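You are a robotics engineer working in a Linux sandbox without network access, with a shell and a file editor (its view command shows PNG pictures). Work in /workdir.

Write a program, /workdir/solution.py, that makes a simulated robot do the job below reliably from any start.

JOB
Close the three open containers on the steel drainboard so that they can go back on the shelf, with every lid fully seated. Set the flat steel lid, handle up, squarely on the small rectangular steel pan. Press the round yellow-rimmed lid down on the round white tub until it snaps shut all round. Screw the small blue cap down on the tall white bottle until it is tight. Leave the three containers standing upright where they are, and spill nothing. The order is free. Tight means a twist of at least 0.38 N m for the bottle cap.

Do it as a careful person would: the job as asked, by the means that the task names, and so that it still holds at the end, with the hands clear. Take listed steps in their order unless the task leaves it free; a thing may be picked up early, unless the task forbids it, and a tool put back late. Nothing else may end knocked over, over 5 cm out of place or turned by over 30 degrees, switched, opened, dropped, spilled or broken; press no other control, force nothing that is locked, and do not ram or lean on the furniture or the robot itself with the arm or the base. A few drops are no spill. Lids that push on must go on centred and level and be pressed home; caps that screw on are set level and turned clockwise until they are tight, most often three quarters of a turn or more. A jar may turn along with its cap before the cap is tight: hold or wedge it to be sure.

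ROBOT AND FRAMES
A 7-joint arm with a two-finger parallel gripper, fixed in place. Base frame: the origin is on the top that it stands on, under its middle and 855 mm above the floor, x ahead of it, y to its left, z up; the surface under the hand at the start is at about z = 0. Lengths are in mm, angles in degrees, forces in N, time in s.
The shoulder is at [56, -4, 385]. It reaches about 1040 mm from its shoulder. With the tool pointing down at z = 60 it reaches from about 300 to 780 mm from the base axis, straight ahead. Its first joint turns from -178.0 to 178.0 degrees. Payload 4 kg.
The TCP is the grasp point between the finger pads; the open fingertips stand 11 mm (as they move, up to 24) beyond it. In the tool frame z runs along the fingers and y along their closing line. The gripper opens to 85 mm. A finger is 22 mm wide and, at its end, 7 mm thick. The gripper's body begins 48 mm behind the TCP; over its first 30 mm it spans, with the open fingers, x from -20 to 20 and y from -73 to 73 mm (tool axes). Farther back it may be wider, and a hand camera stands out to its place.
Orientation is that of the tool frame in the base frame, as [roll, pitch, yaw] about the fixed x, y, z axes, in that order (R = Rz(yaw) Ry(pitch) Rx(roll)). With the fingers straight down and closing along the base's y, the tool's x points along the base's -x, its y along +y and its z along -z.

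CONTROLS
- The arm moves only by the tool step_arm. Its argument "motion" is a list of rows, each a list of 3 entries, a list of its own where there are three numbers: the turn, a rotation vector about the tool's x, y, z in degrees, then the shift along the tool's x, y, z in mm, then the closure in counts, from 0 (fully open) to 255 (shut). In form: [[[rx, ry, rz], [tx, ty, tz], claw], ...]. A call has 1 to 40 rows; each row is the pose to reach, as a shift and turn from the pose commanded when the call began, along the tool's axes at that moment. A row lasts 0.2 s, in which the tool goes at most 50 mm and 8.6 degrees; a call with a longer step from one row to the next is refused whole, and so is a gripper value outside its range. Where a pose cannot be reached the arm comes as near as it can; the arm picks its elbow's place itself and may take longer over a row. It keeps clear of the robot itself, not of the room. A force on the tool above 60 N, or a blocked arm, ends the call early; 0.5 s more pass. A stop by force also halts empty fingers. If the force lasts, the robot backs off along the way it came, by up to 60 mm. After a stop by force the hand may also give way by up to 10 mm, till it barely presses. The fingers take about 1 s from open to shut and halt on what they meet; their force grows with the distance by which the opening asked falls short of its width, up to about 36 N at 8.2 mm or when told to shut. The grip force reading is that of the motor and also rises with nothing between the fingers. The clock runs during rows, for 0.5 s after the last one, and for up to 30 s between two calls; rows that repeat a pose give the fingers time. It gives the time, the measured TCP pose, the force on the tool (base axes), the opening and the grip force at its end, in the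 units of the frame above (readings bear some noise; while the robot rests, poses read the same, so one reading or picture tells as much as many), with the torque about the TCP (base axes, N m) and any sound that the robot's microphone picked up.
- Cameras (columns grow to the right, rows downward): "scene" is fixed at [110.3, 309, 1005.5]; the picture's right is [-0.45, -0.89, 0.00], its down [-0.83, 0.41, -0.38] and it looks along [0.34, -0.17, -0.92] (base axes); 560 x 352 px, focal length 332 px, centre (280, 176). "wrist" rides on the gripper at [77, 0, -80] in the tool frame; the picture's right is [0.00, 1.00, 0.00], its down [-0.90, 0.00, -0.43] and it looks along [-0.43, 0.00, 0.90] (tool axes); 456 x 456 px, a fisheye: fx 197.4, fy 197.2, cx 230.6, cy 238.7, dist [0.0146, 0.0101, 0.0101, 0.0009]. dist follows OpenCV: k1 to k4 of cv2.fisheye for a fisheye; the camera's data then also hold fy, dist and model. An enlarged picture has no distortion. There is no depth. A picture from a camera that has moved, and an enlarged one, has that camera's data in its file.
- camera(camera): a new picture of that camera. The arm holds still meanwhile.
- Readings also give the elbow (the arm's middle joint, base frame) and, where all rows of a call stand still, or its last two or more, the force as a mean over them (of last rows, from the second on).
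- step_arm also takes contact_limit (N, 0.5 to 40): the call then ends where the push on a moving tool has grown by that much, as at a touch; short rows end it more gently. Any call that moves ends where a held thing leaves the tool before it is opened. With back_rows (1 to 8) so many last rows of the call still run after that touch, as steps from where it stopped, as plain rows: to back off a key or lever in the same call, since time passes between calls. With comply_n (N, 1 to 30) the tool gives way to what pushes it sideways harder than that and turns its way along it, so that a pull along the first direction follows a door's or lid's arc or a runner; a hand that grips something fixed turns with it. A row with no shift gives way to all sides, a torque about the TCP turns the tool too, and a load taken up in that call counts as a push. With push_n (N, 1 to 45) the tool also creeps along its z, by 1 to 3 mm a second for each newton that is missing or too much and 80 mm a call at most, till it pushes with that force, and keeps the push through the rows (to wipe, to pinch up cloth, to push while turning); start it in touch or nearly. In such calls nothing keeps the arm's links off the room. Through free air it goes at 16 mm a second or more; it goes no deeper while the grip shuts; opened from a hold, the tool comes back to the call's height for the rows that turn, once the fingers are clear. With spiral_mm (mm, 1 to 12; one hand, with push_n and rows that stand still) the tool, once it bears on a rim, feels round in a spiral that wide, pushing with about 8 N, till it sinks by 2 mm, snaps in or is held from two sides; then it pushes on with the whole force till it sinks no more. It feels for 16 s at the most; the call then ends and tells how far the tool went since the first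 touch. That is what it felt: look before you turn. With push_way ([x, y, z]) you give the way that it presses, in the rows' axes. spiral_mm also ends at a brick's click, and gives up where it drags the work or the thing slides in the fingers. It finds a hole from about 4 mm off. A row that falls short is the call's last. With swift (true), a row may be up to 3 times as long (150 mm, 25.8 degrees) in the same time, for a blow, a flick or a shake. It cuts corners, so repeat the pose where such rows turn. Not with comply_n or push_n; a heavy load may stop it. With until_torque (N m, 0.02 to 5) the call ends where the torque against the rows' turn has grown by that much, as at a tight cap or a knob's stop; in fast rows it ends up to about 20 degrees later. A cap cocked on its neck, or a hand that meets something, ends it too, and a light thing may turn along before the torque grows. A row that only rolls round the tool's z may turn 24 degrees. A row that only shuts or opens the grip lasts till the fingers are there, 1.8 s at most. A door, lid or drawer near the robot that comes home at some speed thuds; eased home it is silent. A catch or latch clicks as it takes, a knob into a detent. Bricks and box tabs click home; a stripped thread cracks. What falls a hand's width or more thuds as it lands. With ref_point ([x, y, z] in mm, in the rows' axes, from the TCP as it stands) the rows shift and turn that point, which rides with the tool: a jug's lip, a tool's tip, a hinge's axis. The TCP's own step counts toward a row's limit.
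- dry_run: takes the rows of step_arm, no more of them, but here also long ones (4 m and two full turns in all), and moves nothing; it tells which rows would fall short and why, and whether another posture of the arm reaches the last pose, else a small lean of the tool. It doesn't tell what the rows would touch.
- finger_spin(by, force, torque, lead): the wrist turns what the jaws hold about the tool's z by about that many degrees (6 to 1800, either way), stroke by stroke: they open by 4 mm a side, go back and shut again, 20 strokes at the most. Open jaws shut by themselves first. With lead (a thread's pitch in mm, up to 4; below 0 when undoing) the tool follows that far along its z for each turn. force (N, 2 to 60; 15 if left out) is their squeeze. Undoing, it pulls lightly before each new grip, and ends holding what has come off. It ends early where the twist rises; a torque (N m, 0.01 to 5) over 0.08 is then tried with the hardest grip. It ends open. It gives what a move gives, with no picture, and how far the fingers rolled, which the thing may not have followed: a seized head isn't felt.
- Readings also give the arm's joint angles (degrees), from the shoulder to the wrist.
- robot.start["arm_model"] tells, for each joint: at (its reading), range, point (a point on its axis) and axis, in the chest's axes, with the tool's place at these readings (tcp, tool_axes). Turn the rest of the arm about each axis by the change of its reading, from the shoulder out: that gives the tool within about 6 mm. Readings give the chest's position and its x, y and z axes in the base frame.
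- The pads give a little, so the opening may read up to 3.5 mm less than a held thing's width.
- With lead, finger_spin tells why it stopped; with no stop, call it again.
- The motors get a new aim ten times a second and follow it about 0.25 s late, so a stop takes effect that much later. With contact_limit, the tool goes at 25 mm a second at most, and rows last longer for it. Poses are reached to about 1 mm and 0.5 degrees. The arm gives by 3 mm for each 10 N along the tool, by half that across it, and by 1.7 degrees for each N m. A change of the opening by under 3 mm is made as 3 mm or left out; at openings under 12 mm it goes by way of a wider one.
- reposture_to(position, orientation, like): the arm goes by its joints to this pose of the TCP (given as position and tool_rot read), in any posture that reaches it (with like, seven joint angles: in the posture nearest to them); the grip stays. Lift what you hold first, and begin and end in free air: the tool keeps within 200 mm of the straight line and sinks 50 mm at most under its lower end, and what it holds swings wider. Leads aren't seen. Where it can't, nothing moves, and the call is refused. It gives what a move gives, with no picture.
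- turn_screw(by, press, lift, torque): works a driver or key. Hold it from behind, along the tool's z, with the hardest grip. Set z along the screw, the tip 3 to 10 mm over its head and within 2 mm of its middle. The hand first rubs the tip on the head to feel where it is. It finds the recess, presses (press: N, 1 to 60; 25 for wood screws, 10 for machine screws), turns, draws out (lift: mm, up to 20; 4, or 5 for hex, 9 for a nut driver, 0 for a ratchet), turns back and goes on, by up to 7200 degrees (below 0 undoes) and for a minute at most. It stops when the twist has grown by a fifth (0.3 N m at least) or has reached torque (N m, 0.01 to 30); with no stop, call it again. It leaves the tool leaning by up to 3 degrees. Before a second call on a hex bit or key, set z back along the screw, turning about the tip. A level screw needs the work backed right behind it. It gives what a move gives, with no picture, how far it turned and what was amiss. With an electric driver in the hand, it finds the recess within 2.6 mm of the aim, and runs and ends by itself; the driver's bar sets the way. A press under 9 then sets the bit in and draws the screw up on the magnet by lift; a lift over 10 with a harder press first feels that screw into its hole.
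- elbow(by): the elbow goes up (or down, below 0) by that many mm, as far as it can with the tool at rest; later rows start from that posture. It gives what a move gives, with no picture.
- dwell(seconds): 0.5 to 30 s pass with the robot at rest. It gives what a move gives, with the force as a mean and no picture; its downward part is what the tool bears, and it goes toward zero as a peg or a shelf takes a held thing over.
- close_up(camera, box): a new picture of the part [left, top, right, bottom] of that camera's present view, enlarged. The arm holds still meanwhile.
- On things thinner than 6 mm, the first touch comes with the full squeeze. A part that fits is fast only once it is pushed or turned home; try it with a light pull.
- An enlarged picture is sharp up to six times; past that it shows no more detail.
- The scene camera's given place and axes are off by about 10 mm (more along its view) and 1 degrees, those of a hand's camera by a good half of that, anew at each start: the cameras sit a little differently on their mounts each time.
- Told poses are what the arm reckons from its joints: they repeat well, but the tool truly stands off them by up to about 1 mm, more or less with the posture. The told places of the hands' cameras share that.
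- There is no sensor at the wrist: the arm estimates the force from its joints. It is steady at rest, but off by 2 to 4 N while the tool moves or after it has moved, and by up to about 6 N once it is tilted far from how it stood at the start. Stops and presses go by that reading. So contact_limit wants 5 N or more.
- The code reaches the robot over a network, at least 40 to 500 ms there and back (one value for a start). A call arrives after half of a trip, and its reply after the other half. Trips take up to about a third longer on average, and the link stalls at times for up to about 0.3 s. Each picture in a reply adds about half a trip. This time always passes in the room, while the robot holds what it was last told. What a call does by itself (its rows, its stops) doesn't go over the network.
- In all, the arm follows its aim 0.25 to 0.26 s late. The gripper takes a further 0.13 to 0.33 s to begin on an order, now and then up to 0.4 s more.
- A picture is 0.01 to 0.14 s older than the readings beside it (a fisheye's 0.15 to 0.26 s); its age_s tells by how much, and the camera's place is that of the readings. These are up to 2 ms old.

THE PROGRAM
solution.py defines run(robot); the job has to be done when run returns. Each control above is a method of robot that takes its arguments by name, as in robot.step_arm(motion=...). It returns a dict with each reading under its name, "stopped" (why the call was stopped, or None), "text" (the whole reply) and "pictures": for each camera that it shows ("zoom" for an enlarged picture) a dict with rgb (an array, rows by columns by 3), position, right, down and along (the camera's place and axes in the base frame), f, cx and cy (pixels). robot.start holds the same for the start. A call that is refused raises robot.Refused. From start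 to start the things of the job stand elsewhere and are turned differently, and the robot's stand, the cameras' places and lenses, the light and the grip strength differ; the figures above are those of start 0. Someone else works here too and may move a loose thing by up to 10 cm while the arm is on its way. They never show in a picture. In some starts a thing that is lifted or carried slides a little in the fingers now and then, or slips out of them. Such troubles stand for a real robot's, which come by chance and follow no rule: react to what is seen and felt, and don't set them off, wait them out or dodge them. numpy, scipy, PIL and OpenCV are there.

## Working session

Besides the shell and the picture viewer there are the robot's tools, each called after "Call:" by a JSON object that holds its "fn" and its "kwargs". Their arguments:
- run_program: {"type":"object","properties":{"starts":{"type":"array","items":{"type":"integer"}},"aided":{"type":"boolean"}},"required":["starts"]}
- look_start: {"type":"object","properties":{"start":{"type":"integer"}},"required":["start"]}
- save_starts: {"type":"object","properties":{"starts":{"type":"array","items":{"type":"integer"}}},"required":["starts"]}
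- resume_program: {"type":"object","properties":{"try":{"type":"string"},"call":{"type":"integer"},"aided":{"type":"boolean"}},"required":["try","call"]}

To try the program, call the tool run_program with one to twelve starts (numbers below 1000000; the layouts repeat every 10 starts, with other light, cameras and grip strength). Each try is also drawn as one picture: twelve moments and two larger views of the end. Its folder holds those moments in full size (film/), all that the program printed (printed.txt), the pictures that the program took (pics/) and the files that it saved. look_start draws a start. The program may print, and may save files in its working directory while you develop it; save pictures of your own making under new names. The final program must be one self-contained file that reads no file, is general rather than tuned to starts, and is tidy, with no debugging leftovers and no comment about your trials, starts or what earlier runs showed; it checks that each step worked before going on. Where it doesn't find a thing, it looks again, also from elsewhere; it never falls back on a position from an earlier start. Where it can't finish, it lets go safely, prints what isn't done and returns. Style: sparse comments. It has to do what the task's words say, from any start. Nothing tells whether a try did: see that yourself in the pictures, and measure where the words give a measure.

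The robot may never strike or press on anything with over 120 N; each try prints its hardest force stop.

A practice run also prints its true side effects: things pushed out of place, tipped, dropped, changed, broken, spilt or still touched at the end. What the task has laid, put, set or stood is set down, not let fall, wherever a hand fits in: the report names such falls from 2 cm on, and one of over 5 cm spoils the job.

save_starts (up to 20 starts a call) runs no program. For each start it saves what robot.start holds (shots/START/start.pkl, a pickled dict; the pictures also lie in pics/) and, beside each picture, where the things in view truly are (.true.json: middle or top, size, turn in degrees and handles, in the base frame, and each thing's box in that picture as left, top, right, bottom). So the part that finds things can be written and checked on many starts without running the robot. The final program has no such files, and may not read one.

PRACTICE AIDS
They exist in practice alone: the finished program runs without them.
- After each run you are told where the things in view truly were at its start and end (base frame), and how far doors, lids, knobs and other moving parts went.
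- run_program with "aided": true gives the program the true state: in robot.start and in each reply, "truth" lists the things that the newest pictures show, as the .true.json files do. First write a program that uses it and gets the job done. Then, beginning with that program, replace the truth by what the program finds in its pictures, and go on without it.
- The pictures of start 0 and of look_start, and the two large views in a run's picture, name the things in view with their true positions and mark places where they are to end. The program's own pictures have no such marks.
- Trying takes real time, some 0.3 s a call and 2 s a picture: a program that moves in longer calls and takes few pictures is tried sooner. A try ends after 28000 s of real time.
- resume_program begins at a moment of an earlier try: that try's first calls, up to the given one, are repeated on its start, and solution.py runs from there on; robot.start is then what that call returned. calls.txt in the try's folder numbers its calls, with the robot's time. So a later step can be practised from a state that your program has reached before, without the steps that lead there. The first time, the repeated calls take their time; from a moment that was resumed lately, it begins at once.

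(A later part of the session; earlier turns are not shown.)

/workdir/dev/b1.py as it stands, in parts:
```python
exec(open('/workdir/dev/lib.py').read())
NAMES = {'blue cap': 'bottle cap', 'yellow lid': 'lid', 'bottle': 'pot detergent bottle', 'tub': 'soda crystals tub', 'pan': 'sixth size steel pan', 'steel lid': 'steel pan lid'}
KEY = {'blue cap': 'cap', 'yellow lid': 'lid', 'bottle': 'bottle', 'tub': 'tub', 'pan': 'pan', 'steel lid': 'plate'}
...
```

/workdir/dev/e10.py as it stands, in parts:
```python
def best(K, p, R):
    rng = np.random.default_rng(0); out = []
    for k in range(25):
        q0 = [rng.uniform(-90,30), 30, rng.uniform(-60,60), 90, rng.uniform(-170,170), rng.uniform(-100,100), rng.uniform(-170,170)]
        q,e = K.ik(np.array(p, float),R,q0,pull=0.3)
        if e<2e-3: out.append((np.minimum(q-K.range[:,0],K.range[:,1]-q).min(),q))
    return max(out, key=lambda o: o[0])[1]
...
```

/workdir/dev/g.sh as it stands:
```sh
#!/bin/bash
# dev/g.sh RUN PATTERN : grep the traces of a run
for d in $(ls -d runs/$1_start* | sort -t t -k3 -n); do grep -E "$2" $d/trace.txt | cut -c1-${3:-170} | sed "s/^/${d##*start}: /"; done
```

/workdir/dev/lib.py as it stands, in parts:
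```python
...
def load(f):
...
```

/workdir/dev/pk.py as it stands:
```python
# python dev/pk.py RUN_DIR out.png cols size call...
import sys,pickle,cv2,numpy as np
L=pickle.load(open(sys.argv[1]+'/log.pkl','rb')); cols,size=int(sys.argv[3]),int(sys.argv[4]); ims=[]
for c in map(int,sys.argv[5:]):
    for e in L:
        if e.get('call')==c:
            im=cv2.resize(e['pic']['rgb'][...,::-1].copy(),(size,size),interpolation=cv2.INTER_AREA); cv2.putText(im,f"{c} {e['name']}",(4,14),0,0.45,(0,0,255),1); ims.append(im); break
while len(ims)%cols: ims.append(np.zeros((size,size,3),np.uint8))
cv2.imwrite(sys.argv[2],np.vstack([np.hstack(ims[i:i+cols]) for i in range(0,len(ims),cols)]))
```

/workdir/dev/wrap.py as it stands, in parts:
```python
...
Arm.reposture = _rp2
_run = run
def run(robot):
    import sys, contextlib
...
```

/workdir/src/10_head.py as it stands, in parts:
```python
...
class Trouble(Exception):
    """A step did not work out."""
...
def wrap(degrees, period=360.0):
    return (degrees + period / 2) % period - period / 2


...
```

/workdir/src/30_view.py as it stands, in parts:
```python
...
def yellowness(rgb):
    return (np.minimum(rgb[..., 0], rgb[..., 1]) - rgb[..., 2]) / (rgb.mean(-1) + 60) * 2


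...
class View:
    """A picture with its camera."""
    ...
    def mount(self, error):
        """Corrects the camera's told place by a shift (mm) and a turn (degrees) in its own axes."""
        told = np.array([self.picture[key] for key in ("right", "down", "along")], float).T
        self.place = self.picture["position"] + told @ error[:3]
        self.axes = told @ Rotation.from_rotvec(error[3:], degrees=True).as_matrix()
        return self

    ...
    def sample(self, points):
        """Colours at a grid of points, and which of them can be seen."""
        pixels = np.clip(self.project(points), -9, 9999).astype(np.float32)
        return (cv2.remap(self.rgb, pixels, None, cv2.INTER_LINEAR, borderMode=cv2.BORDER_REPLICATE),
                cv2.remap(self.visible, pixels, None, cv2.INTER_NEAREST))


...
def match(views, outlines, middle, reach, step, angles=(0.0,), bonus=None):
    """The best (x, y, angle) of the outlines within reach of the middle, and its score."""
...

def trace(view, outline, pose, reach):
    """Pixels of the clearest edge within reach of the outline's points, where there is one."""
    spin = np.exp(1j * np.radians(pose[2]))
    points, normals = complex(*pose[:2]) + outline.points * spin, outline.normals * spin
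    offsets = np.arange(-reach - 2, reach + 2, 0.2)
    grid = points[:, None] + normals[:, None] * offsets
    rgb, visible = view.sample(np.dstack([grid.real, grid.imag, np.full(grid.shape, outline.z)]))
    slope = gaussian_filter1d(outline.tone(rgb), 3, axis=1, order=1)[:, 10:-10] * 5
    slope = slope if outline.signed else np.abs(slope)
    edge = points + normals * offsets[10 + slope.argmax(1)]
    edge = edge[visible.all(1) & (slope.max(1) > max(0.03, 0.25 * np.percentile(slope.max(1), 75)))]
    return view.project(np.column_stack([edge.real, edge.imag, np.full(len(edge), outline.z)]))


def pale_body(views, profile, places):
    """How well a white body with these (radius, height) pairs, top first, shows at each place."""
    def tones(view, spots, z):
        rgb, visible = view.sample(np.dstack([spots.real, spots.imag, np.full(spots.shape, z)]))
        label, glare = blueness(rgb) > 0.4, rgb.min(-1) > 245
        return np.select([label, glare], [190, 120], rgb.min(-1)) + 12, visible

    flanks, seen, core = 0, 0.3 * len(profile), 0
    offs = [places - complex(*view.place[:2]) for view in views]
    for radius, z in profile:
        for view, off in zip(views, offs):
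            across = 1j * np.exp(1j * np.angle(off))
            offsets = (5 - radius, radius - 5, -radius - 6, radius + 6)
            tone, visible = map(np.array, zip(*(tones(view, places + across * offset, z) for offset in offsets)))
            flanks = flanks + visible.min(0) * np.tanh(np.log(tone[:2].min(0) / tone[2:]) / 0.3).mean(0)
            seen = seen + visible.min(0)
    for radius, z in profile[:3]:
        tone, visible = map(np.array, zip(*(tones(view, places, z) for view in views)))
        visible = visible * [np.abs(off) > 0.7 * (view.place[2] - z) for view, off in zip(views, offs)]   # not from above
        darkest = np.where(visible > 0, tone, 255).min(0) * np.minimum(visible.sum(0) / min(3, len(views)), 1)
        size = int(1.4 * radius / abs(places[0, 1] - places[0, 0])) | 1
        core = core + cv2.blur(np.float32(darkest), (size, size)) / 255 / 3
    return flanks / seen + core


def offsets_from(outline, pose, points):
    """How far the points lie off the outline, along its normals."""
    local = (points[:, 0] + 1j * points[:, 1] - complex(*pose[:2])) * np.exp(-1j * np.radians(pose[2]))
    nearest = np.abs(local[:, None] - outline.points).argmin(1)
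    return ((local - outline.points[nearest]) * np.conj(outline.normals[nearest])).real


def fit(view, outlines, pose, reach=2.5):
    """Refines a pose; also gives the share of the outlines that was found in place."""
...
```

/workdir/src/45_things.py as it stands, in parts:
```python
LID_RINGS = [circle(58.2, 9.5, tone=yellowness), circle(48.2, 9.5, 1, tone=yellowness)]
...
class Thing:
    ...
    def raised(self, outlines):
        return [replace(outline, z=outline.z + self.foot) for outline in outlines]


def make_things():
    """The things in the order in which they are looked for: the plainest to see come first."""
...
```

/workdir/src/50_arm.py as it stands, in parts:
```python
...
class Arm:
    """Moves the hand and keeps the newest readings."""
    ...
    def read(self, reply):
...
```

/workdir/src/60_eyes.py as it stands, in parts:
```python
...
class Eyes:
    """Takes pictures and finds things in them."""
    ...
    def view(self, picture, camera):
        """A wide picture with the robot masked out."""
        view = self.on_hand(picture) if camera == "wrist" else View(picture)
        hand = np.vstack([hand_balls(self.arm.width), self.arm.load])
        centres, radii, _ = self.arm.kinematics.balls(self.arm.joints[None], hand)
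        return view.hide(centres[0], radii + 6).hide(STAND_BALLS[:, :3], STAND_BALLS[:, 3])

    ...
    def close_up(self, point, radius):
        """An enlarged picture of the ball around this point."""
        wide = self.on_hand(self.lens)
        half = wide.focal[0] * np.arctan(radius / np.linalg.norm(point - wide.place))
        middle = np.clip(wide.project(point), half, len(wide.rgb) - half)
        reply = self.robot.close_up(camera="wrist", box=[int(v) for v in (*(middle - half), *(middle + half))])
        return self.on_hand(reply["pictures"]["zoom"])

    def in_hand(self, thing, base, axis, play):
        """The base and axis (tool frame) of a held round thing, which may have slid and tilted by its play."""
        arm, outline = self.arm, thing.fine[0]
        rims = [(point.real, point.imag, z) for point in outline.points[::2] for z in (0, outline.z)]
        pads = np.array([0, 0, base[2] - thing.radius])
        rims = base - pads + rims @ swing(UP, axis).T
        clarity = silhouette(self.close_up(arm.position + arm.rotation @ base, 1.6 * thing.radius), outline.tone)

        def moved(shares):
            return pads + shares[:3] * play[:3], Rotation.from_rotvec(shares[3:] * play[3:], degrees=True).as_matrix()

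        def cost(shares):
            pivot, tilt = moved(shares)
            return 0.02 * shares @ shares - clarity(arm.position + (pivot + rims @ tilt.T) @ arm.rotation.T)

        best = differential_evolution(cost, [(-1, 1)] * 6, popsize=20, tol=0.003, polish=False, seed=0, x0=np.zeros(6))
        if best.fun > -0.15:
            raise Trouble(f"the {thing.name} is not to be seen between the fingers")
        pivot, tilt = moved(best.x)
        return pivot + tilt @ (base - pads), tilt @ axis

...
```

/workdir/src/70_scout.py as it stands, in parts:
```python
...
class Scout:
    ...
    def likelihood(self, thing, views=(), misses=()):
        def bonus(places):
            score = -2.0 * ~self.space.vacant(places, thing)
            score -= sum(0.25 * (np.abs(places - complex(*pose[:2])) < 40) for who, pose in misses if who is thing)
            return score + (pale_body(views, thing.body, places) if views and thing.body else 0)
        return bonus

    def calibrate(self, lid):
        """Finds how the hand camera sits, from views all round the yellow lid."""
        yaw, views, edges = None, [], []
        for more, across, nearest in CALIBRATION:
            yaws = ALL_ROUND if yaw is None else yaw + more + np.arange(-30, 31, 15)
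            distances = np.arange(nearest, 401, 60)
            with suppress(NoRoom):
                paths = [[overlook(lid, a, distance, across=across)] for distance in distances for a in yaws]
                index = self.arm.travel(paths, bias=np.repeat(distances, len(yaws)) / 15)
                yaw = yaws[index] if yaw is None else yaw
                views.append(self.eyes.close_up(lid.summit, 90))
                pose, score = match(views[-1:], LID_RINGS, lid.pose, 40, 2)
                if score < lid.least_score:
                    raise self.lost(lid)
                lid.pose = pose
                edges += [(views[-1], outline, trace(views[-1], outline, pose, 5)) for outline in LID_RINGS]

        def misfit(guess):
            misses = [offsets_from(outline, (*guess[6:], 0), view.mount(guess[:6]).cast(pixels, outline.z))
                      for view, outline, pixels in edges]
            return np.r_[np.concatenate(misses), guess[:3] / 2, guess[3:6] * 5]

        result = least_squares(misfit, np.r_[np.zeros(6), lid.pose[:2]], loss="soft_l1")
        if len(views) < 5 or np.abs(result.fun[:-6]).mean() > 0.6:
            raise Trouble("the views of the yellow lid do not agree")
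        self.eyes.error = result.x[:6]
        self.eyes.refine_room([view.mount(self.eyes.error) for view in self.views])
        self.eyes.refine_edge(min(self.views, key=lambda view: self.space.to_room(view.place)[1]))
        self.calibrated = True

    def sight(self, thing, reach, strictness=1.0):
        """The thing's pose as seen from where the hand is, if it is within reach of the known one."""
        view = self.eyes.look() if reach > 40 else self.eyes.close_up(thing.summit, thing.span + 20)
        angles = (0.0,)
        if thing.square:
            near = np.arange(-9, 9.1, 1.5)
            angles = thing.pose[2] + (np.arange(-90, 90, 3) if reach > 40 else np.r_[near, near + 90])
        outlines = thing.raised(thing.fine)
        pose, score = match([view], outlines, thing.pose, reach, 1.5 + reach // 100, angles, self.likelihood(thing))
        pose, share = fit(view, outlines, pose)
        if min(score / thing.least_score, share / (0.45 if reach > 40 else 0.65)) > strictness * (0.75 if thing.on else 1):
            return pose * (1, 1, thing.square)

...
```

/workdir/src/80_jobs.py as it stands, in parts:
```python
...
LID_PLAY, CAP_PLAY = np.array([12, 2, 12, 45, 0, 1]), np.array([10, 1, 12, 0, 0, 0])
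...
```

```bash
cd /workdir && cat dev/lib.py; cat > dev/c5.py <<'E'
exec(open('/workdir/dev/lib.py').read())
L=pickle.load(open('runs/047_start37/log.pkl','rb'))
TH=make_things(); B=TH[5]
for e in [e for e in L if e['name']=='bottle'][:8]:
    v=View(e['pic']); t=np.array(e['truth']['pot detergent bottle']['centre'],float); t[2]=0
    out=[]
    for dz in (-24,-18,-12,-6,0,6,12,18,24):
        o=[replace(x,z=x.z+dz) for x in B.fine]
        p,s=match([v],o,t,30,1.5); p,sh=fit(v,o,p); out.append(f"{dz}:{s:.2f}/{sh:.2f}")
    print(e['call'],e['reach'],*out)
E
python dev/c5.py
```

```text
import glob, pickle, json, time, sys
from PIL import Image
for _f in sorted(glob.glob('/workdir/src/*.py')):
    exec(compile(open(_f).read(), _f, 'exec'))
def loadpic(f):
    p = json.load(open(f.replace('.png', '.json')))
    for k in ('position','right','down','along','dist'):
        if k in p: p[k] = np.array(p[k], float)
    p['rgb'] = np.array(Image.open(f).convert('RGB')); return p
def shot(s): return pickle.load(open(f'/workdir/shots/{s}/start.pkl', 'rb'))
def shot_truth(s):
    T = {}
    for c in ('wrist', 'scene'):
        for t in json.load(open(f'/workdir/shots/{s}/pics/000_{c}.true.json'))['things']: T[t['name']] = t
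    return T
FR = {l: (-648, 146, 0) for l in range(7)}; FR[1] = (-648, 196, 0); FR[7] = (-598, 146, 0); FR[8] = (-598, 146, -45); FR[9] = (-598, 196, -45)
def true_room(s):
    x, y, a = FR[s % 10]; o = turn('z', a) @ [-x, -y, 0]; return np.array([o[0], o[1], a])
np.set_printoptions(precision=2, suppress=True, linewidth=170)
DATA = sorted([f for f in glob.glob('/workdir/runs/019_*/log.pkl') + glob.glob('/workdir/runs/020_*/log.pkl') if '019_start6/' not in f], key=lambda f: int(f.split('start')[1].split('/')[0]))
def load(f):
    d = pickle.load(open(f, 'rb')); s = int(f.split('start')[1].split('/')[0])
    class R: start = dict(d['start'], pictures=dict(wrist=d['log'][0]['pic']))
    arm = Arm(R, Space([])); eyes = Eyes(R, arm)
    try: eyes.error = pickle.load(open('/workdir/dev/cal.pkl', 'rb'))[s]
    except Exception: pass
    L = {e['tag']: e for e in d['log']}
    def view(tag, masked=True):
        e = L[tag]; arm.joints, arm.width, arm.position, arm.rotation = e['joints'], e['width'], e['position'], e['rotation']
        return eyes.view(e['pic'], 'scene' if tag.endswith('scene') else 'wrist') if masked else eyes.on_hand(e['pic'])
    return s, L, view, eyes
55 30 -24:0.29/0.31 -18:0.30/0.38 -12:0.31/0.32 -6:0.32/0.23 0:0.31/0.23 6:0.43/0.26 12:0.54/0.50 18:0.57/0.93 24:0.56/0.95
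56 115 -24:0.28/0.30 -18:0.30/0.38 -12:0.31/0.39 -6:0.31/0.28 0:0.34/0.32 6:0.43/0.50 12:0.52/0.50 18:0.56/0.78 24:0.55/0.67
61 30 -24:0.23/0.21 -18:0.28/0.26 -12:0.30/0.33 -6:0.32/0.28 0:0.33/0.20 6:0.44/0.36 12:0.55/0.50 18:0.58/0.97 24:0.57/0.88
62 115 -24:0.25/0.31 -18:0.29/0.28 -12:0.32/0.28 -6:0.34/0.29 0:0.35/0.30 6:0.44/0.47 12:0.53/0.50 18:0.56/0.84 24:0.55/0.71
66 30 -24:0.24/0.27 -18:0.27/0.27 -12:0.30/0.38 -6:0.32/0.30 0:0.33/0.21 6:0.43/0.37 12:0.54/0.50 18:0.58/0.88 24:0.57/0.83
67 115 -24:0.26/0.29 -18:0.30/0.24 -12:0.33/0.30 -6:0.34/0.34 0:0.35/0.23 6:0.44/0.47 12:0.53/0.50 18:0.56/0.82 24:0.55/0.72
74 30 -24:0.29/0.31 -18:0.30/0.38 -12:0.31/0.38 -6:0.31/0.28 0:0.31/0.20 6:0.42/0.25 12:0.54/0.50 18:0.57/0.90 24:0.56/0.95
75 115 -24:0.29/0.33 -18:0.30/0.36 -12:0.31/0.36 -6:0.31/0.33 0:0.33/0.25 6:0.43/0.49 12:0.52/0.50 18:0.56/0.79 24:0.55/0.70
```

```bash
cd /workdir && for s in 41 45; do echo "== $s"; sed -n '/pinch_lid/,/take_plate/p' runs/047_start$s/trace.txt | cut -c1-150 | head -42; done; dev/g.sh 047 'laid|tighten_cap: |^plate' 130; grep -h "in hand yellow" runs/04[57]*/trace.txt | cut -c1-110 | awk 'NR%2==0'
```

```text
== 41
[157] t256 pinch_lid
  [162] t264 sight yellow lid r12 ok sc 0.53 sh 0.68 err [ 0.  -3.9 -0. ] z 5.0 tilt 0 cam 170
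[171] t286 lay_lid
  [175] t292 sight tub r12 ok sc 0.41 sh 0.79 err [ 2.  -1.5 -0. ] z 54.0 tilt 0 cam 230
  [176] in hand yellow lid: shift [-5.5 -4.7  1.4] tilt 14 true 20 err [-5.9  4.7  3.9] w 9.4
  [178] in hand yellow lid: shift [-6.6 -4.5  1.9] tilt 11 true 16 err [-6.4  4.9  3.7] w 9.4
Trouble: the yellow lid stays between the fingers
[197] t335 take_stock
  [205] t347 sight bottle r30 ok sc 0.58 sh 0.97 err [ 0.8  0.2 -0. ] z 119.0 tilt 0 cam 328
  [209] t352 sight tub r30 ok sc 0.50 sh 0.88 err [ 0.2  0.  -0. ] z 54.0 tilt 0 cam 237
  [214] t359 sight pan r30 ok sc 0.45 sh 0.90 err [0.3 0.1 0.2] z 33.0 tilt 0 cam 245
  [218] t366 sight blue cap r30 ok sc 0.61 sh 1.00 err [ 0.4  0.1 -0. ] z 9.0 tilt 0 cam 128
  [226] t378 sight yellow lid r30 ok sc 0.55 sh 0.94 err [-0.8 -0.6  0. ] z 5.0 tilt 0 cam 149
  [231] t382 sight yellow lid r30 ok sc 0.60 sh 1.00 err [-1.  -0.9  0. ] z 5.0 tilt 0 cam 149
  [235] posture off 65 [-150.9  -79.8  -25.9  126.9  -73.5  -21.9  -28.3] [-111.7  -46.2  -55.6  126.4  -74.2  -86.5   -7.9]
[235] t396 survey
  search {'steel lid': (41, None)} [ 651.  -198.2   -0.5]
  [274] t459 sight steel lid r30 FAIL sc 0.19 sh 0.52 err [ -0.7 -12.2   0.7] z 18.0 tilt 0 cam 163
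  [275] t459 sight steel lid r115 ok sc 0.31 sh 0.73 err [ 0.6 -0.2  0.3] z 18.0 tilt 0 cam 163
  [279] t463 sight steel lid r30 ok sc 0.39 sh 0.92 err [0.6 0.  0.6] z 18.0 tilt 0 cam 163
  [285] t471 sight tub r30 ok sc 0.50 sh 0.96 err [ 0.3 -0.1 -0. ] z 54.0 tilt 0 cam 237
[285] t471 slide_lid_over_edge
  [292] t481 sight yellow lid r30 ok sc 0.60 sh 1.00 err [-0.6 -0.2  0. ] z 5.0 tilt 0 cam 149
  [298] t490 sight yellow lid r12 ok sc 0.52 sh 0.88 err [-0.4 -0.6 -0. ] z 5.0 tilt 0 cam 46
  [307] t504 sight yellow lid r30 ok sc 0.60 sh 1.00 err [ 0.2 -0.6  0. ] z 5.0 tilt 0 cam 150
[308] t504 pinch_lid
  [312] posture off 10 [-140.    76.6 -131.   143.   -51.9   36.1  -34.7] [-146.4   70.4 -125.2  142.9  -57.5   46.1  -26.3]
  [321] t530 sight yellow lid r12 ok sc 0.55 sh 0.63 err [ 0.  -5.8 -0. ] z 5.0 tilt 0 cam 170
[332] t553 lay_lid
  [339] t563 sight tub r12 ok sc 0.50 sh 0.83 err [ 0.5 -2.6 -0. ] z 54.0 tilt 0 cam 230
  [340] in hand yellow lid: shift [-1.7  0.7  0.2] tilt 10 true 10 err [-1.2  1.3  1.1] w 9.4
  [344] in hand yellow lid: shift [-2.2  0.6  0.5] tilt 11 true 11 err [-1.5  0.6  1.4] w 9.4
  !! moved soda crystals tub [595.0, 135.0, 54.0] [593.0, 129.0, 54.0]
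  == laid [  2.7  -0.7 110. ] tilt 4 tub moved [-6.2 -1.2  0. ]
[354] t582 press_lid
  [363] t597 sight yellow lid r30 ok sc 0.60 sh 0.80 err [-0.  -0.8  0. ] z 110.0 tilt 4 cam 251
  bottle strayed?
  [369] t606 sight bottle r30 ok sc 0.53 sh 0.90 err [ 0.4  0.6 -0. ] z 119.0 tilt 0 cam 298
  [374] t614 sight yellow lid r30 ok sc 0.60 sh 0.86 err [-0.  -0.9  0. ] z 110.0 tilt 4 cam 251
slope [-0.9 -2.   0. ]
  [393] step_arm ['heard: snap'] None [598.9, 136.8, 136.5] 0.0
  [397] t659 sight yellow lid r30 ok sc 0.60 sh 1.00 err [0.3 0.6 0. ] z 107.0 tilt 0 cam 251
== 45
[175] t300 pinch_lid
  [180] t309 sight yellow lid r12 ok sc 0.53 sh 0.70 err [-2.4 -3.   0. ] z 5.0 tilt 0 cam 170
[194] t339 lay_lid
Trouble: no free way for the arm
[201] t366 take_stock
  [208] t379 sight bottle r30 ok sc 0.56 sh 0.92 err [-1.1 -0.1  0. ] z 119.0 tilt 0 cam 298
  [213] t386 sight tub r30 ok sc 0.51 sh 0.92 err [-1.3 -0.4  0. ] z 54.0 tilt 0 cam 237
  [216] t390 sight pan r30 ok sc 0.42 sh 0.83 err [-0.9 -1.3 -0.7] z 33.0 tilt 0 cam 245
  [220] t395 sight blue cap r30 ok sc 0.61 sh 1.00 err [-1.1 -0.8  0. ] z 9.0 tilt 0 cam 128
  [226] t405 sight yellow lid r30 ok sc 0.60 sh 1.00 err [-1.   0.6  0. ] z 5.0 tilt 0 cam 149
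  [232] t415 sight steel lid r30 ok sc 0.32 sh 0.98 err [-0.3 -1.2  0.1] z 18.0 tilt 0 cam 164
  [235] t420 sight tub r30 ok sc 0.51 sh 0.95 err [-1.  -0.7  0. ] z 54.0 tilt 0 cam 237
[235] t420 slide_lid_over_edge
  [244] t436 sight yellow lid r30 ok sc 0.60 sh 1.00 err [-0.6  0.5  0. ] z 5.0 tilt 0 cam 150
[245] t436 pinch_lid
  [253] t450 sight yellow lid r12 ok sc 0.52 sh 0.66 err [-1.4 -1.9 -0. ] z 5.0 tilt 0 cam 170
[264] t476 lay_lid
  [273] t494 sight tub r12 ok sc 0.42 sh 0.67 err [-2.3 -0.8  0. ] z 54.0 tilt 0 cam 230
  [274] in hand yellow lid: shift [-0.8 -1.   0.8] tilt 9 true 11 err [-0.7 -1.   0.1] w 9.2
  [277] in hand yellow lid: shift [-0.9 -0.8  0.7] tilt 11 true 12 err [-0.9 -0.4  0.7] w 9.2
  !! moved soda crystals tub [551.0, 271.0, 54.0] [548.0, 270.0, 54.0]
  == laid [  1.   1. 110.] tilt 3 tub moved [-3. -1.  0.]
[285] t514 press_lid
  [288] posture off 12 [ 53.9  53.  -39.9 101.4  74.1 117.   63.1] [ 60.7  49.1 -28.1 101.6  70.3 108.9  66. ]
  [296] t532 sight yellow lid r30 ok sc 0.59 sh 1.00 err [-1.7 -0.8 -0. ] z 110.0 tilt 3 cam 252
  [308] step_arm ['heard: snap'] None [526.4, 306.6, 150.6] 0.0
slope [-0.1  0.   0. ]
tub True [110.4 110.3 110.5 110.6]
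  !! moved soda crystals tub [548.0, 270.0, 54.0] [533.0, 277.0, 54.0]
  [340] t630 sight pan r30 ok sc 0.42 sh 0.86 err [-1.  -1.  -0.5] z 33.0 tilt 0 cam 245
[340] t630 take_plate
20:   == laid [  0.   0. 107.] tilt 0 tub moved [-2. -0.  0.]
20: plate [ 0.6  0.1 -0.2]
20:   == tighten_cap: turned 265 cap [593.0, 79.0, 232.0] tilt 0 bottle [593.0, 79.0] yaw 178.0
23:   == laid [  0.7  -0.7 110. ] tilt 3 tub moved [-2.8 -0.   0. ]
23: plate [ 1.4 -0.1 -0.2]
23:   == tighten_cap: turned 266 cap [559.0, -58.0, 232.0] tilt 0 bottle [559.0, -58.0] yaw 173.0
24:   == laid [ -1.   -0.3 107. ] tilt 0 tub moved [0. 0. 0.]
24: plate [ 1.7  1.  -0.1]
24:   == tighten_cap: turned 263 cap [550.0, 38.0, 232.0] tilt 0 bottle [550.0, 38.0] yaw -76.0
26:   == laid [  1.  -0. 110.] tilt 3 tub moved [-2.  0.  0.]
26: plate [ 0.5  0.2 -0.5]
26:   == tighten_cap: turned 264 cap [541.0, 172.0, 232.0] tilt 0 bottle [541.0, 172.0] yaw 124.0
30:   == laid [ -1.  -0. 107.] tilt 0 tub moved [-1. -0.  0.]
30: plate [ 0.9 -0.8  0. ]
30:   == tighten_cap: turned 264 cap [590.0, 81.0, 232.0] tilt 0 bottle [590.0, 81.0] yaw 171.0
32:   == laid [ -0.3   1.  107. ] tilt 0 tub moved [-2.9 -0.8  0. ]
32: plate [ 2.1 -1.3 -0.3]
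38:   == laid [  0.   0. 107.] tilt 0 tub moved [-2.2 -0.4  0. ]
38: plate [-0.   0.4  0. ]
38:   == tighten_cap: turned 266 cap [374.0, -365.0, 232.0] tilt 0 bottle [374.0, -365.0] yaw 15.0
41:   == laid [  2.7  -0.7 110. ] tilt 4 tub moved [-6.2 -1.2  0. ]
41: plate [1.  0.3 0.5]
41:   == tighten_cap: turned 263 cap [343.0, 84.0, 232.0] tilt 0 bottle [343.0, 84.0] yaw -176.0
45:   == laid [  1.   1. 110.] tilt 3 tub moved [-3. -1.  0.]
45: plate [-0.5 -0.8  0.1]
45:   == tighten_cap: turned 269 cap [570.0, 40.0, 232.0] tilt 0 bottle [570.0, 40.0] yaw 156.0
49:   == laid [ -1.   0. 107.] tilt 0 tub moved [-1.  0.  0.]
49: plate [ 0.3 -0.5  0.2]
49:   == tighten_cap: turned 264 cap [289.0, -393.0, 232.0] tilt 0 bottle [289.0, -393.0] yaw -101.0
1021:   == laid [  0.   0. 107.] tilt 0 tub moved [-1.4  0.4  0. ]
1021: plate [-0.9 -1.   0.4]
1021:   == tighten_cap: turned 264 cap [343.0, 84.0, 232.0] tilt 0 bottle [343.0, 84.0] yaw -174.0
  [207] in hand yellow lid: shift [1.7 1.  0.6] tilt 11 true 11 err [-2.8  0.   1.3] w 9.2
  [206] in hand yellow lid: shift [-0.1 -0.2 -0.1] tilt 13 true 14 err [ 0.  -1.4  0.1] w 9.2
  [206] in hand yellow lid: shift [-1.7  0.3  0.1] tilt 11 true 11 err [-0.6  0.   0.7] w 9.4
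  [184] in hand yellow lid: shift [-1.2  1.  -0.3] tilt 12 true 12 err [-1.4  0.6  1.2] w 9.2
  [191] in hand yellow lid: shift [-0.7 -0.3  5. ] tilt 11 true 13 err [-0.5 -0.4  0.4] w 9.2
  [211] in hand yellow lid: shift [9.3 0.9 5.2] tilt 11 true 12 err [-1.2  0.5  1.2] w 9.2
  [207] in hand yellow lid: shift [-0.4 -0.5 -0.2] tilt 11 true 12 err [-1.   0.   0.6] w 9.2
  [194] in hand yellow lid: shift [-2.  -0.4  0.8] tilt 11 true 11 err [-1.2 -1.2  1.1] w 9.3
  [185] in hand yellow lid: shift [-1.4  1.   0.9] tilt 11 true 11 err [-0.2 -0.   1.1] w 9.1
  [187] in hand yellow lid: shift [-0.5 -0.8 -0.4] tilt 11 true 13 err [-0.9 -0.6 -0.7] w 9.2
  [222] in hand yellow lid: shift [-1.   0.2 -0.4] tilt 11 true 11 err [-1.2 -0.6  0.2] w 9.2
  [199] in hand yellow lid: shift [-1.6 -0.1 -0.2] tilt 11 true 12 err [-2.5 -1.   0.7] w 9.3
  [200] in hand yellow lid: shift [-1.9 -0.1  1.6] tilt 12 true 12 err [-2.  -0.6  2.1] w 9.2
  [223] in hand yellow lid: shift [-0.6  0.4 -0.2] tilt 11 true 11 err [-1.3  0.5  0.1] w 9.2
  [178] in hand yellow lid: shift [-6.6 -4.5  1.9] tilt 11 true 16 err [-6.4  4.9  3.7] w 9.4
  [344] in hand yellow lid: shift [-2.2  0.6  0.5] tilt 11 true 11 err [-1.5  0.6  1.4] w 9.4
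  [277] in hand yellow lid: shift [-0.9 -0.8  0.7] tilt 11 true 12 err [-0.9 -0.4  0.7] w 9.2
  [197] in hand yellow lid: shift [-2.3 -0.5  1.6] tilt 11 true 11 err [ 0.1 -0.6  0.6] w 9.2
```

```bash
cd /workdir && python dev/pk.py runs/047_start41 /tmp/a.png 3 330 176 178 344 && python - <<'E'
import pickle,numpy as np
L=pickle.load(open('/workdir/runs/047_start41/log.pkl','rb'))
np.set_printoptions(precision=1,suppress=True)
for e in L:
    if e['reach']=='hand' and 'yellow' in e['name']:
        t=e['truth']['lid']; print(e['call'], e['base'], e['axis'], (np.array(t['centre'])-e['position'])@e['rotation'], t['tilt'], e['rotation'][:,2], e['position'], e['truth']['soda crystals tub']['centre'])
E
sed -n 176,198p runs/047_start41/calls.txt | tr '\n' ';'
```

```text
176 [ 0.3 -6.2 58.2] [-0.  1.  0.] [  0.8 -10.9  56.2] 20 [ 0.5  0.9 -0.1] [568.9  86.6 229.7] [597.0, 137.0, 54.0]
178 [ 0.3 -6.2 58.2] [-0.  1.  0.] [  0.2 -10.9  56.8] 16 [ 0.5  0.9 -0.1] [567.6  95.5 171.7] [597.0, 137.0, 54.0]
340 [ 0.1  6.8 58.6] [ 0. -1.  0.] [-0.4  1.5 57.9] 10 [ 0.5  0.9 -0.1] [566.   84.2 230.4] [595.0, 135.0, 54.0]
344 [ 0.1  6.8 58.6] [ 0. -1.  0.] [-0.7  2.1 57.9] 11 [ 0.5  0.9 -0.2] [572.4  91.3 172. ] [595.0, 135.0, 54.0]
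176 292.0 s close_up;177 295.5 s step_arm;178 295.6 s close_up;179 297.9 s step_arm;180 298.8 s step_arm;181 301.4 s step_arm;182 303.3 s step_arm;183 305.1 s step_arm;184 306.2 s step_arm;185 307.8 s step_arm;186 309.0 s step_arm;187 312.1 s reposture_to;188 314.3 s reposture_to;189 316.1 s reposture_to;190 317.8 s step_arm;191 318.8 s step_arm;192 319.7 s step_arm;193 327.1 s step_arm;194 328.6 s step_arm;195 330.6 s step_arm;196 333.2 s step_arm;197 335.1 s step_arm;198 337.8 s reposture_to;
```

View /tmp/a.png

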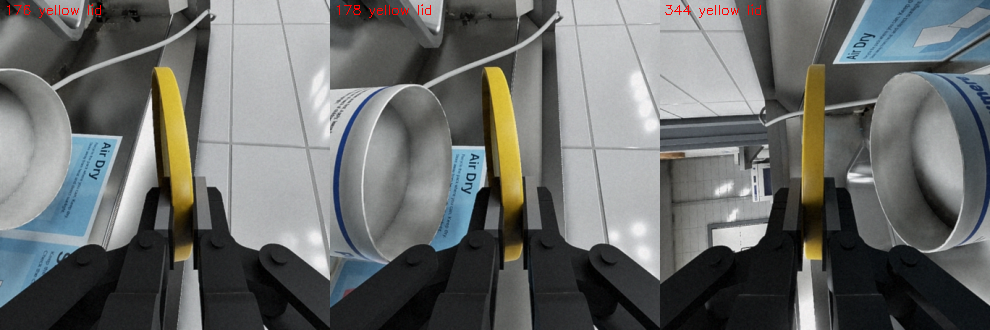

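```bash
cd /workdir && cat dev/h5.py; python - <<'E'
import pickle,numpy as np
L=pickle.load(open('/workdir/runs/047_start41/log.pkl','rb'))
for e in L:
    if e.get('call')==178:
        im=e['pic']['rgb']; print(im.shape); r=int(im.shape[0]*0.42); print([tuple(int(v) for v in im[r,c]) for c in range(int(im.shape[1]*0.44),int(im.shape[1]*0.58),4)])
E
```

```text
exec(open('/workdir/dev/lib.py').read())
T=make_things()[0]
class A: pass
for f in sorted(sum([glob.glob(f'runs/{r}_*/log.pkl') for r in sys.argv[1:]],[]),key=lambda f:int(f.split('start')[1].split('/')[0])):
    L=[e for e in pickle.load(open(f,'rb')) if e['reach']=='hand' and e['name']==T.name]; out=[]
    for e in L[:2]:
        v=View(e['pic']); v.place,v.axes=e['place'],e['axes']
        me=A(); me.arm=A(); me.arm.position,me.arm.rotation=e['position'],e['rotation']; me.close_up=lambda *a:v
        b,a=Eyes.in_hand(me,T,e['base'],e['axis'],LID_PLAY); t=e['truth']['lid']
        c=e['position']+e['rotation']@(b+a*T.top/2)
        out.append(f"tilt {np.degrees(np.arccos((e['rotation']@a)[2])):4.1f} true {t['tilt']:2} err {((c-t['centre'])@e['rotation']).round(1)}")
    print(f.split('/')[1],' | '.join(out))
(456, 456, 3)
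[(56, 60, 56), (62, 64, 62), (55, 59, 56), (54, 53, 47), (26, 18, 2), (19, 14, 2), (91, 82, 39), (103, 94, 64), (209, 182, 66), (202, 178, 57), (205, 181, 63), (209, 185, 68), (217, 195, 82), (213, 188, 78), (229, 206, 115), (141, 137, 121)]
```

```bash
cd /workdir && cat > dev/h7.py <<'E'
exec(open('/workdir/dev/lib.py').read())
T=make_things()[0]
class A: pass
E=[(f.split('/')[1],e) for f in sorted(sum([glob.glob(f'runs/{r}_*/log.pkl') for r in ('042','045','047')],[])) for e in [e for e in pickle.load(open(f,'rb')) if e['reach']=='hand' and e['name']==T.name][:2] if 'place' in e]
for off in map(float,sys.argv[1:]):
    T.fine=[replace(T.fine[0],tone=lambda rgb:(np.minimum(rgb[...,0],rgb[...,1])-rgb[...,2])/(rgb.mean(-1)+off)*2)]; R=[]
    for n,e in E:
        v=View(e['pic']); v.place,v.axes=e['place'],e['axes']
        me=A(); me.arm=A(); me.arm.position,me.arm.rotation=e['position'],e['rotation']; me.close_up=lambda *a:v
        try: b,a=Eyes.in_hand(me,T,e['base'],e['axis'],LID_PLAY)
        except Trouble: print(n,'unseen'); continue
        t=e['truth']['lid']; c=e['position']+e['rotation']@(b+a*T.top/2)
        R.append([*((c-t['centre'])@e['rotation']), np.degrees(np.arccos((e['rotation']@a)[2]))-t['tilt']])
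        if np.abs(R[-1]).max()>3.5: print('  ',n,e['call'],np.round(R[-1],1),t['tilt'])
    R=np.array(R); print(off,len(R),'mean',R.mean(0),'sd',R.std(0),flush=True)
E
(timeout 560 python dev/h7.py 60 30 > /tmp/o1 &  timeout 560 python dev/h7.py 15 8 > /tmp/o2; wait); cat /tmp/o1 /tmp/o2
```

```text
   045_start3 202 [-1.4 -3.8  1.9 -3.6] 11
   047_start41 176 [-5.9  4.7  3.9 -5.8] 20
   047_start41 178 [-6.4  4.9  3.7 -5.2] 16
60.0 56 mean [-1.29 -0.03  0.81 -0.68] sd [1.19 1.25 0.95 1.15]
   045_start3 202 [-1.3 -3.8  1.7 -3.6] 11
30.0 56 mean [-1.14 -0.18  0.74 -0.49] sd [0.79 0.85 0.89 0.67]
   045_start3 202 [-1.2 -3.8  1.5 -3.5] 11
   047_start32 198 [-3.1 -0.2  3.8 -0.6] 10
15.0 56 mean [-1.12 -0.18  0.69 -0.48] sd [0.84 0.85 0.98 0.64]
   045_start3 202 [-1.3 -3.9  1.6 -3.5] 11
8.0 56 mean [-1.16 -0.15  0.76 -0.44] sd [0.82 0.86 0.96 0.63]
```

```bash
cd /workdir && timeout 250 python dev/b2.py "ev('lid60', pale_body, 0)"; sed -i 's|rgb\[..., 2\]) / (rgb.mean(-1) + 60) \* 2|rgb[..., 2]) / (rgb.mean(-1) + 30) * 2|' src/30_view.py && grep -n -A1 "def yellowness\|def blueness" src/30_view.py; timeout 250 python dev/b2.py "ev('lid30', pale_body, 0); ev('cap', pale_body, 1); ev('pan', pale_body, 3); ev('plate', pale_body, 4)"
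```

```text
lid60 min 0.01 mean 0.18 {11: 0.01, 29: 0.04, 1: 0.06, 14: 0.06, 12: 0.09, 1000: 0.09, 1001: 0.11}
5:def yellowness(rgb):
6-    return (np.minimum(rgb[..., 0], rgb[..., 1]) - rgb[..., 2]) / (rgb.mean(-1) + 30) * 2
--
9:def blueness(rgb):
10-    return (rgb[..., 2] - rgb[..., 0]) / (rgb.mean(-1) + 60) * 2
lid30 min 0.01 mean 0.15 {11: 0.01, 29: 0.02, 1: 0.03, 14: 0.05, 12: 0.07, 1000: 0.08, 1001: 0.08}
cap min 0.35 mean 0.42 {1031: 0.35, 7: 0.36, 1: 0.37, 1051: 0.37, 11: 0.38, 17: 0.38, 1001: 0.38}
pan min 0.10 mean 0.19 {3: 0.1, 9: 0.13, 28: 0.13, 8: 0.13, 18: 0.15, 1011: 0.15, 11: 0.16}
plate min 0.05 mean 0.12 {8: 0.05, 10: 0.08, 28: 0.08, 0: 0.08, 1051: 0.09, 1004: 0.09, 29: 0.1}
```

```bash
cd /workdir && timeout 250 python dev/b2.py "
for s,vs,t in S:
    a,b,p=margin(s,vs,t,TH[0],pale_body)
    if a-b<0.1: print(s,len(vs),round(a,2),round(b,2),p[:2].round(),t['yellow lid'][:2],{k:round(apart(p,v)) for k,v in t.items() if apart(p,v)<130})
"
```

```text
1000 6 0.22 0.14 [633.  79.] [400.  19.] {'bottle': 42}
1001 6 0.2 0.12 [648. 129.] [ 400. -108.] {'tub': 52}
1011 6 0.24 0.14 [203. 169.] [ 400. -108.] {'blue cap': 78}
1 6 0.26 0.24 [193. 219.] [ 400. -108.] {'blue cap': 95, 'steel lid': 96}
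7 6 0.23 0.15 [ 613. -141.] [393. -20.] {}
11 6 0.16 0.14 [308. 259.] [ 400. -108.] {'blue cap': 84}
12 6 0.25 0.18 [663. 319.] [400.  29.] {}
14 6 0.17 0.13 [658. 299.] [400.   9.] {}
29 6 0.18 0.17 [ 629. -242.] [ 224. -271.] {}
```

```bash
cd /workdir && python - <<'E'
p='src/30_view.py'; s=open(p).read()
s=s.replace('''def offsets_from(''','''def yellow_share(views, z, radius, places):
    """How much of the surroundings of each place is yellow."""
    points, size = np.dstack([places.real, places.imag, np.full(places.shape, z)]), cells_across(2.4 * radius, places)
    rgb, visible = map(np.array, zip(*(view.sample(points) for view in views)))
    return cv2.blur((visible * (yellowness(rgb) > 0.8)).sum(0) / (visible.sum(0) + 0.5), (size, size))


def offsets_from(''',1)
s=s.replace('''        size = int(1.4 * radius / abs(places[0, 1] - places[0, 0])) | 1
''','''        size = cells_across(1.4 * radius, places)
''')
s=s.replace('''def pale_body(''','''def cells_across(length, places):
    return int(length / abs(places[0, 1] - places[0, 0])) | 1


def pale_body(''',1)
open(p,'w').write(s)
E
timeout 250 python dev/b2.py "
TH[0].body=1
for w in (0,2,4): ev(str(w), lambda vs,b,P: w*yellow_share(vs,9.5,59,P), 0)
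"
```

```text
0 min 0.01 mean 0.15 {11: 0.01, 29: 0.02, 1: 0.03, 14: 0.05, 12: 0.07, 1000: 0.08, 1001: 0.08}
2 min 0.11 mean 0.26 {11: 0.11, 14: 0.14, 29: 0.15, 7: 0.16, 2: 0.17, 1001: 0.17, 1000: 0.18}
4 min 0.16 mean 0.31 {11: 0.16, 14: 0.2, 29: 0.21, 7: 0.22, 2: 0.23, 1000: 0.23, 1: 0.23}
```

```bash
cd /workdir && python - <<'E'
p='src/70_scout.py'; s=open(p).read()
old=s[s.index("            return score + (pale_body"):s.index("        return bonus")]
s=s.replace(old,'''            if views and thing.body:
                score += pale_body(views, thing.body, places)
            if views and thing.fine[0].tone is yellowness:
                score += 4 * yellow_share(views, thing.foot + thing.top, thing.radius, places)
            return score
''')
s=s.replace('''                views.append(self.eyes.close_up(lid.summit, 90))
''','''                views.append(self.eyes.close_up(lid.summit, 100))
                gauge(views[-1], LID_RINGS, lid.pose, 40)
''')
s=s.replace('''        outlines = thing.raised(thing.fine)
''','''        outlines = thing.raised(thing.fine)
        if not self.calibrated:
            gauge(view, outlines, thing.pose, reach)
''')
open(p,'w').write(s)
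p='src/30_view.py'; s=open(p).read()
s=s.replace('''def trace(''','''def gauge(view, outlines, middle, reach):
    """Shifts the camera along its view till the outlines show at their true size."""
    errors = [np.array([0, 0, depth, 0, 0, 0]) for depth in range(-30, 31, 5)]
    view.mount(max(errors, key=lambda error: match([view.mount(error)], outlines, middle, reach, 2)[1]))


def trace(''',1)
open(p,'w').write(s)
p='src/60_eyes.py'; s=open(p).read()
s=s.replace('''        if best.fun > -0.15:
            raise Trouble(f"the {thing.name} is not to be seen between the fingers")
''','''        if best.fun > -0.15 or np.abs(best.x[[0, 2]]).max() > 0.93:
            raise Trouble(f"the {thing.name} is out of place between the fingers")
''')
open(p,'w').write(s)
p='dev/wrap.py'; s=open(p).read()
s=s.replace('''_run = run
''','''_mv = Arm.move
def _mv2(self, *a, **k):
    p = self.position; r = _mv(self, *a, **k)
    if k.get('push_n', 0) > 25: print('  press', p, self.position - p, self.force)
    return r
Arm.move = _mv2
_run = run
''')
open(p,'w').write(s)
E
grep -n "hand" dev/h5.py | head -3; cat > dev/c6.py <<'E'
exec(open('/workdir/dev/lib.py').read())
TH=make_things(); B=TH[5]
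for f in sorted(glob.glob('runs/047_*/log.pkl')):
    L=pickle.load(open(f,'rb')); e=[e for e in L if e['name']=='bottle'][0]
    v=View(e['pic']); t=np.array(e['truth']['pot detergent bottle']['centre'],float); t[2]=0; t0=time.time()
    told=v.place.copy(); gauge(v,B.fine,e['guess'],30); p,s=match([v],B.fine,e['guess'],30,1.5); p,sh=fit(v,B.fine,p)
    print(f[9:17],round((v.place-told)@v.axes[:,2]),L[-1]['error'],round(s,2),round(sh,2),p-t,round(time.time()-t0,2))
E
python dev/c6.py
```

```text
5:    L=[e for e in pickle.load(open(f,'rb')) if e['reach']=='hand' and e['name']==T.name]; out=[]
9:        b,a=Eyes.in_hand(me,T,e['base'],e['axis'],LID_PLAY); t=e['truth']['lid']
start102 5 [ 0.56 -5.07 -1.78  0.   -0.06 -0.03] 0.52 0.9 [ 4.12  5.89 -4.53] 0.1
start20/ -10 [-0.77  4.75 -8.6   0.04 -0.83  0.99] 0.58 0.96 [ -4.79  -1.89 -10.72] 0.06
start23/ -10 [-2.24  6.38 -8.35  0.12  0.39  0.64] 0.57 0.96 [ -5.98  -1.42 -19.28] 0.06
start24/ 5 [ 4.68 -7.57 -4.63  0.27  0.18 -0.2 ] 0.58 0.96 [12.18  1.48 -6.56] 0.07
start26/ 0 [ 0.66  2.32 -2.87  0.09  0.4  -0.29] 0.58 0.95 [-0.19 -1.39  3.96] 0.06
start30/ 0 [ 2.83  1.31  3.57  0.09  0.4  -0.01] 0.56 0.7 [  0.31  -4.01 -90.05] 0.06
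start32/ -10 [ -7.73   1.92 -11.8    0.41  -0.17   0.25] 0.58 0.98 [-1.77  7.99  4.39] 0.06
start37/ 20 [0. 0. 0. 0. 0. 0.] 0.57 0.94 [ 3.43 -0.53 -1.53] 0.05
start38/ -5 [-4.17 -2.62 -9.1  -0.42  0.23 -0.64] 0.58 0.96 [4.5  4.23 0.5 ] 0.05
start41/ 0 [3.39 0.35 0.4  0.27 0.03 0.1 ] 0.51 0.85 [ 3.84 -0.69  6.  ] 0.06
start45/ 5 [ 3.25 -4.75  1.48 -0.01  0.71 -0.28] 0.58 0.96 [ 7.13  0.08 -4.25] 0.05
start49/ -5 [ 1.48  0.77 -9.42  0.05  1.06 -0.55] 0.58 1.0 [ 4.56 -1.86 -2.22] 0.06
```

```bash
cd /workdir; cat src/*.py dev/wrap.py > solution.py; python -m pyflakes solution.py 2>/dev/null | head
```

```text
(no output)
```

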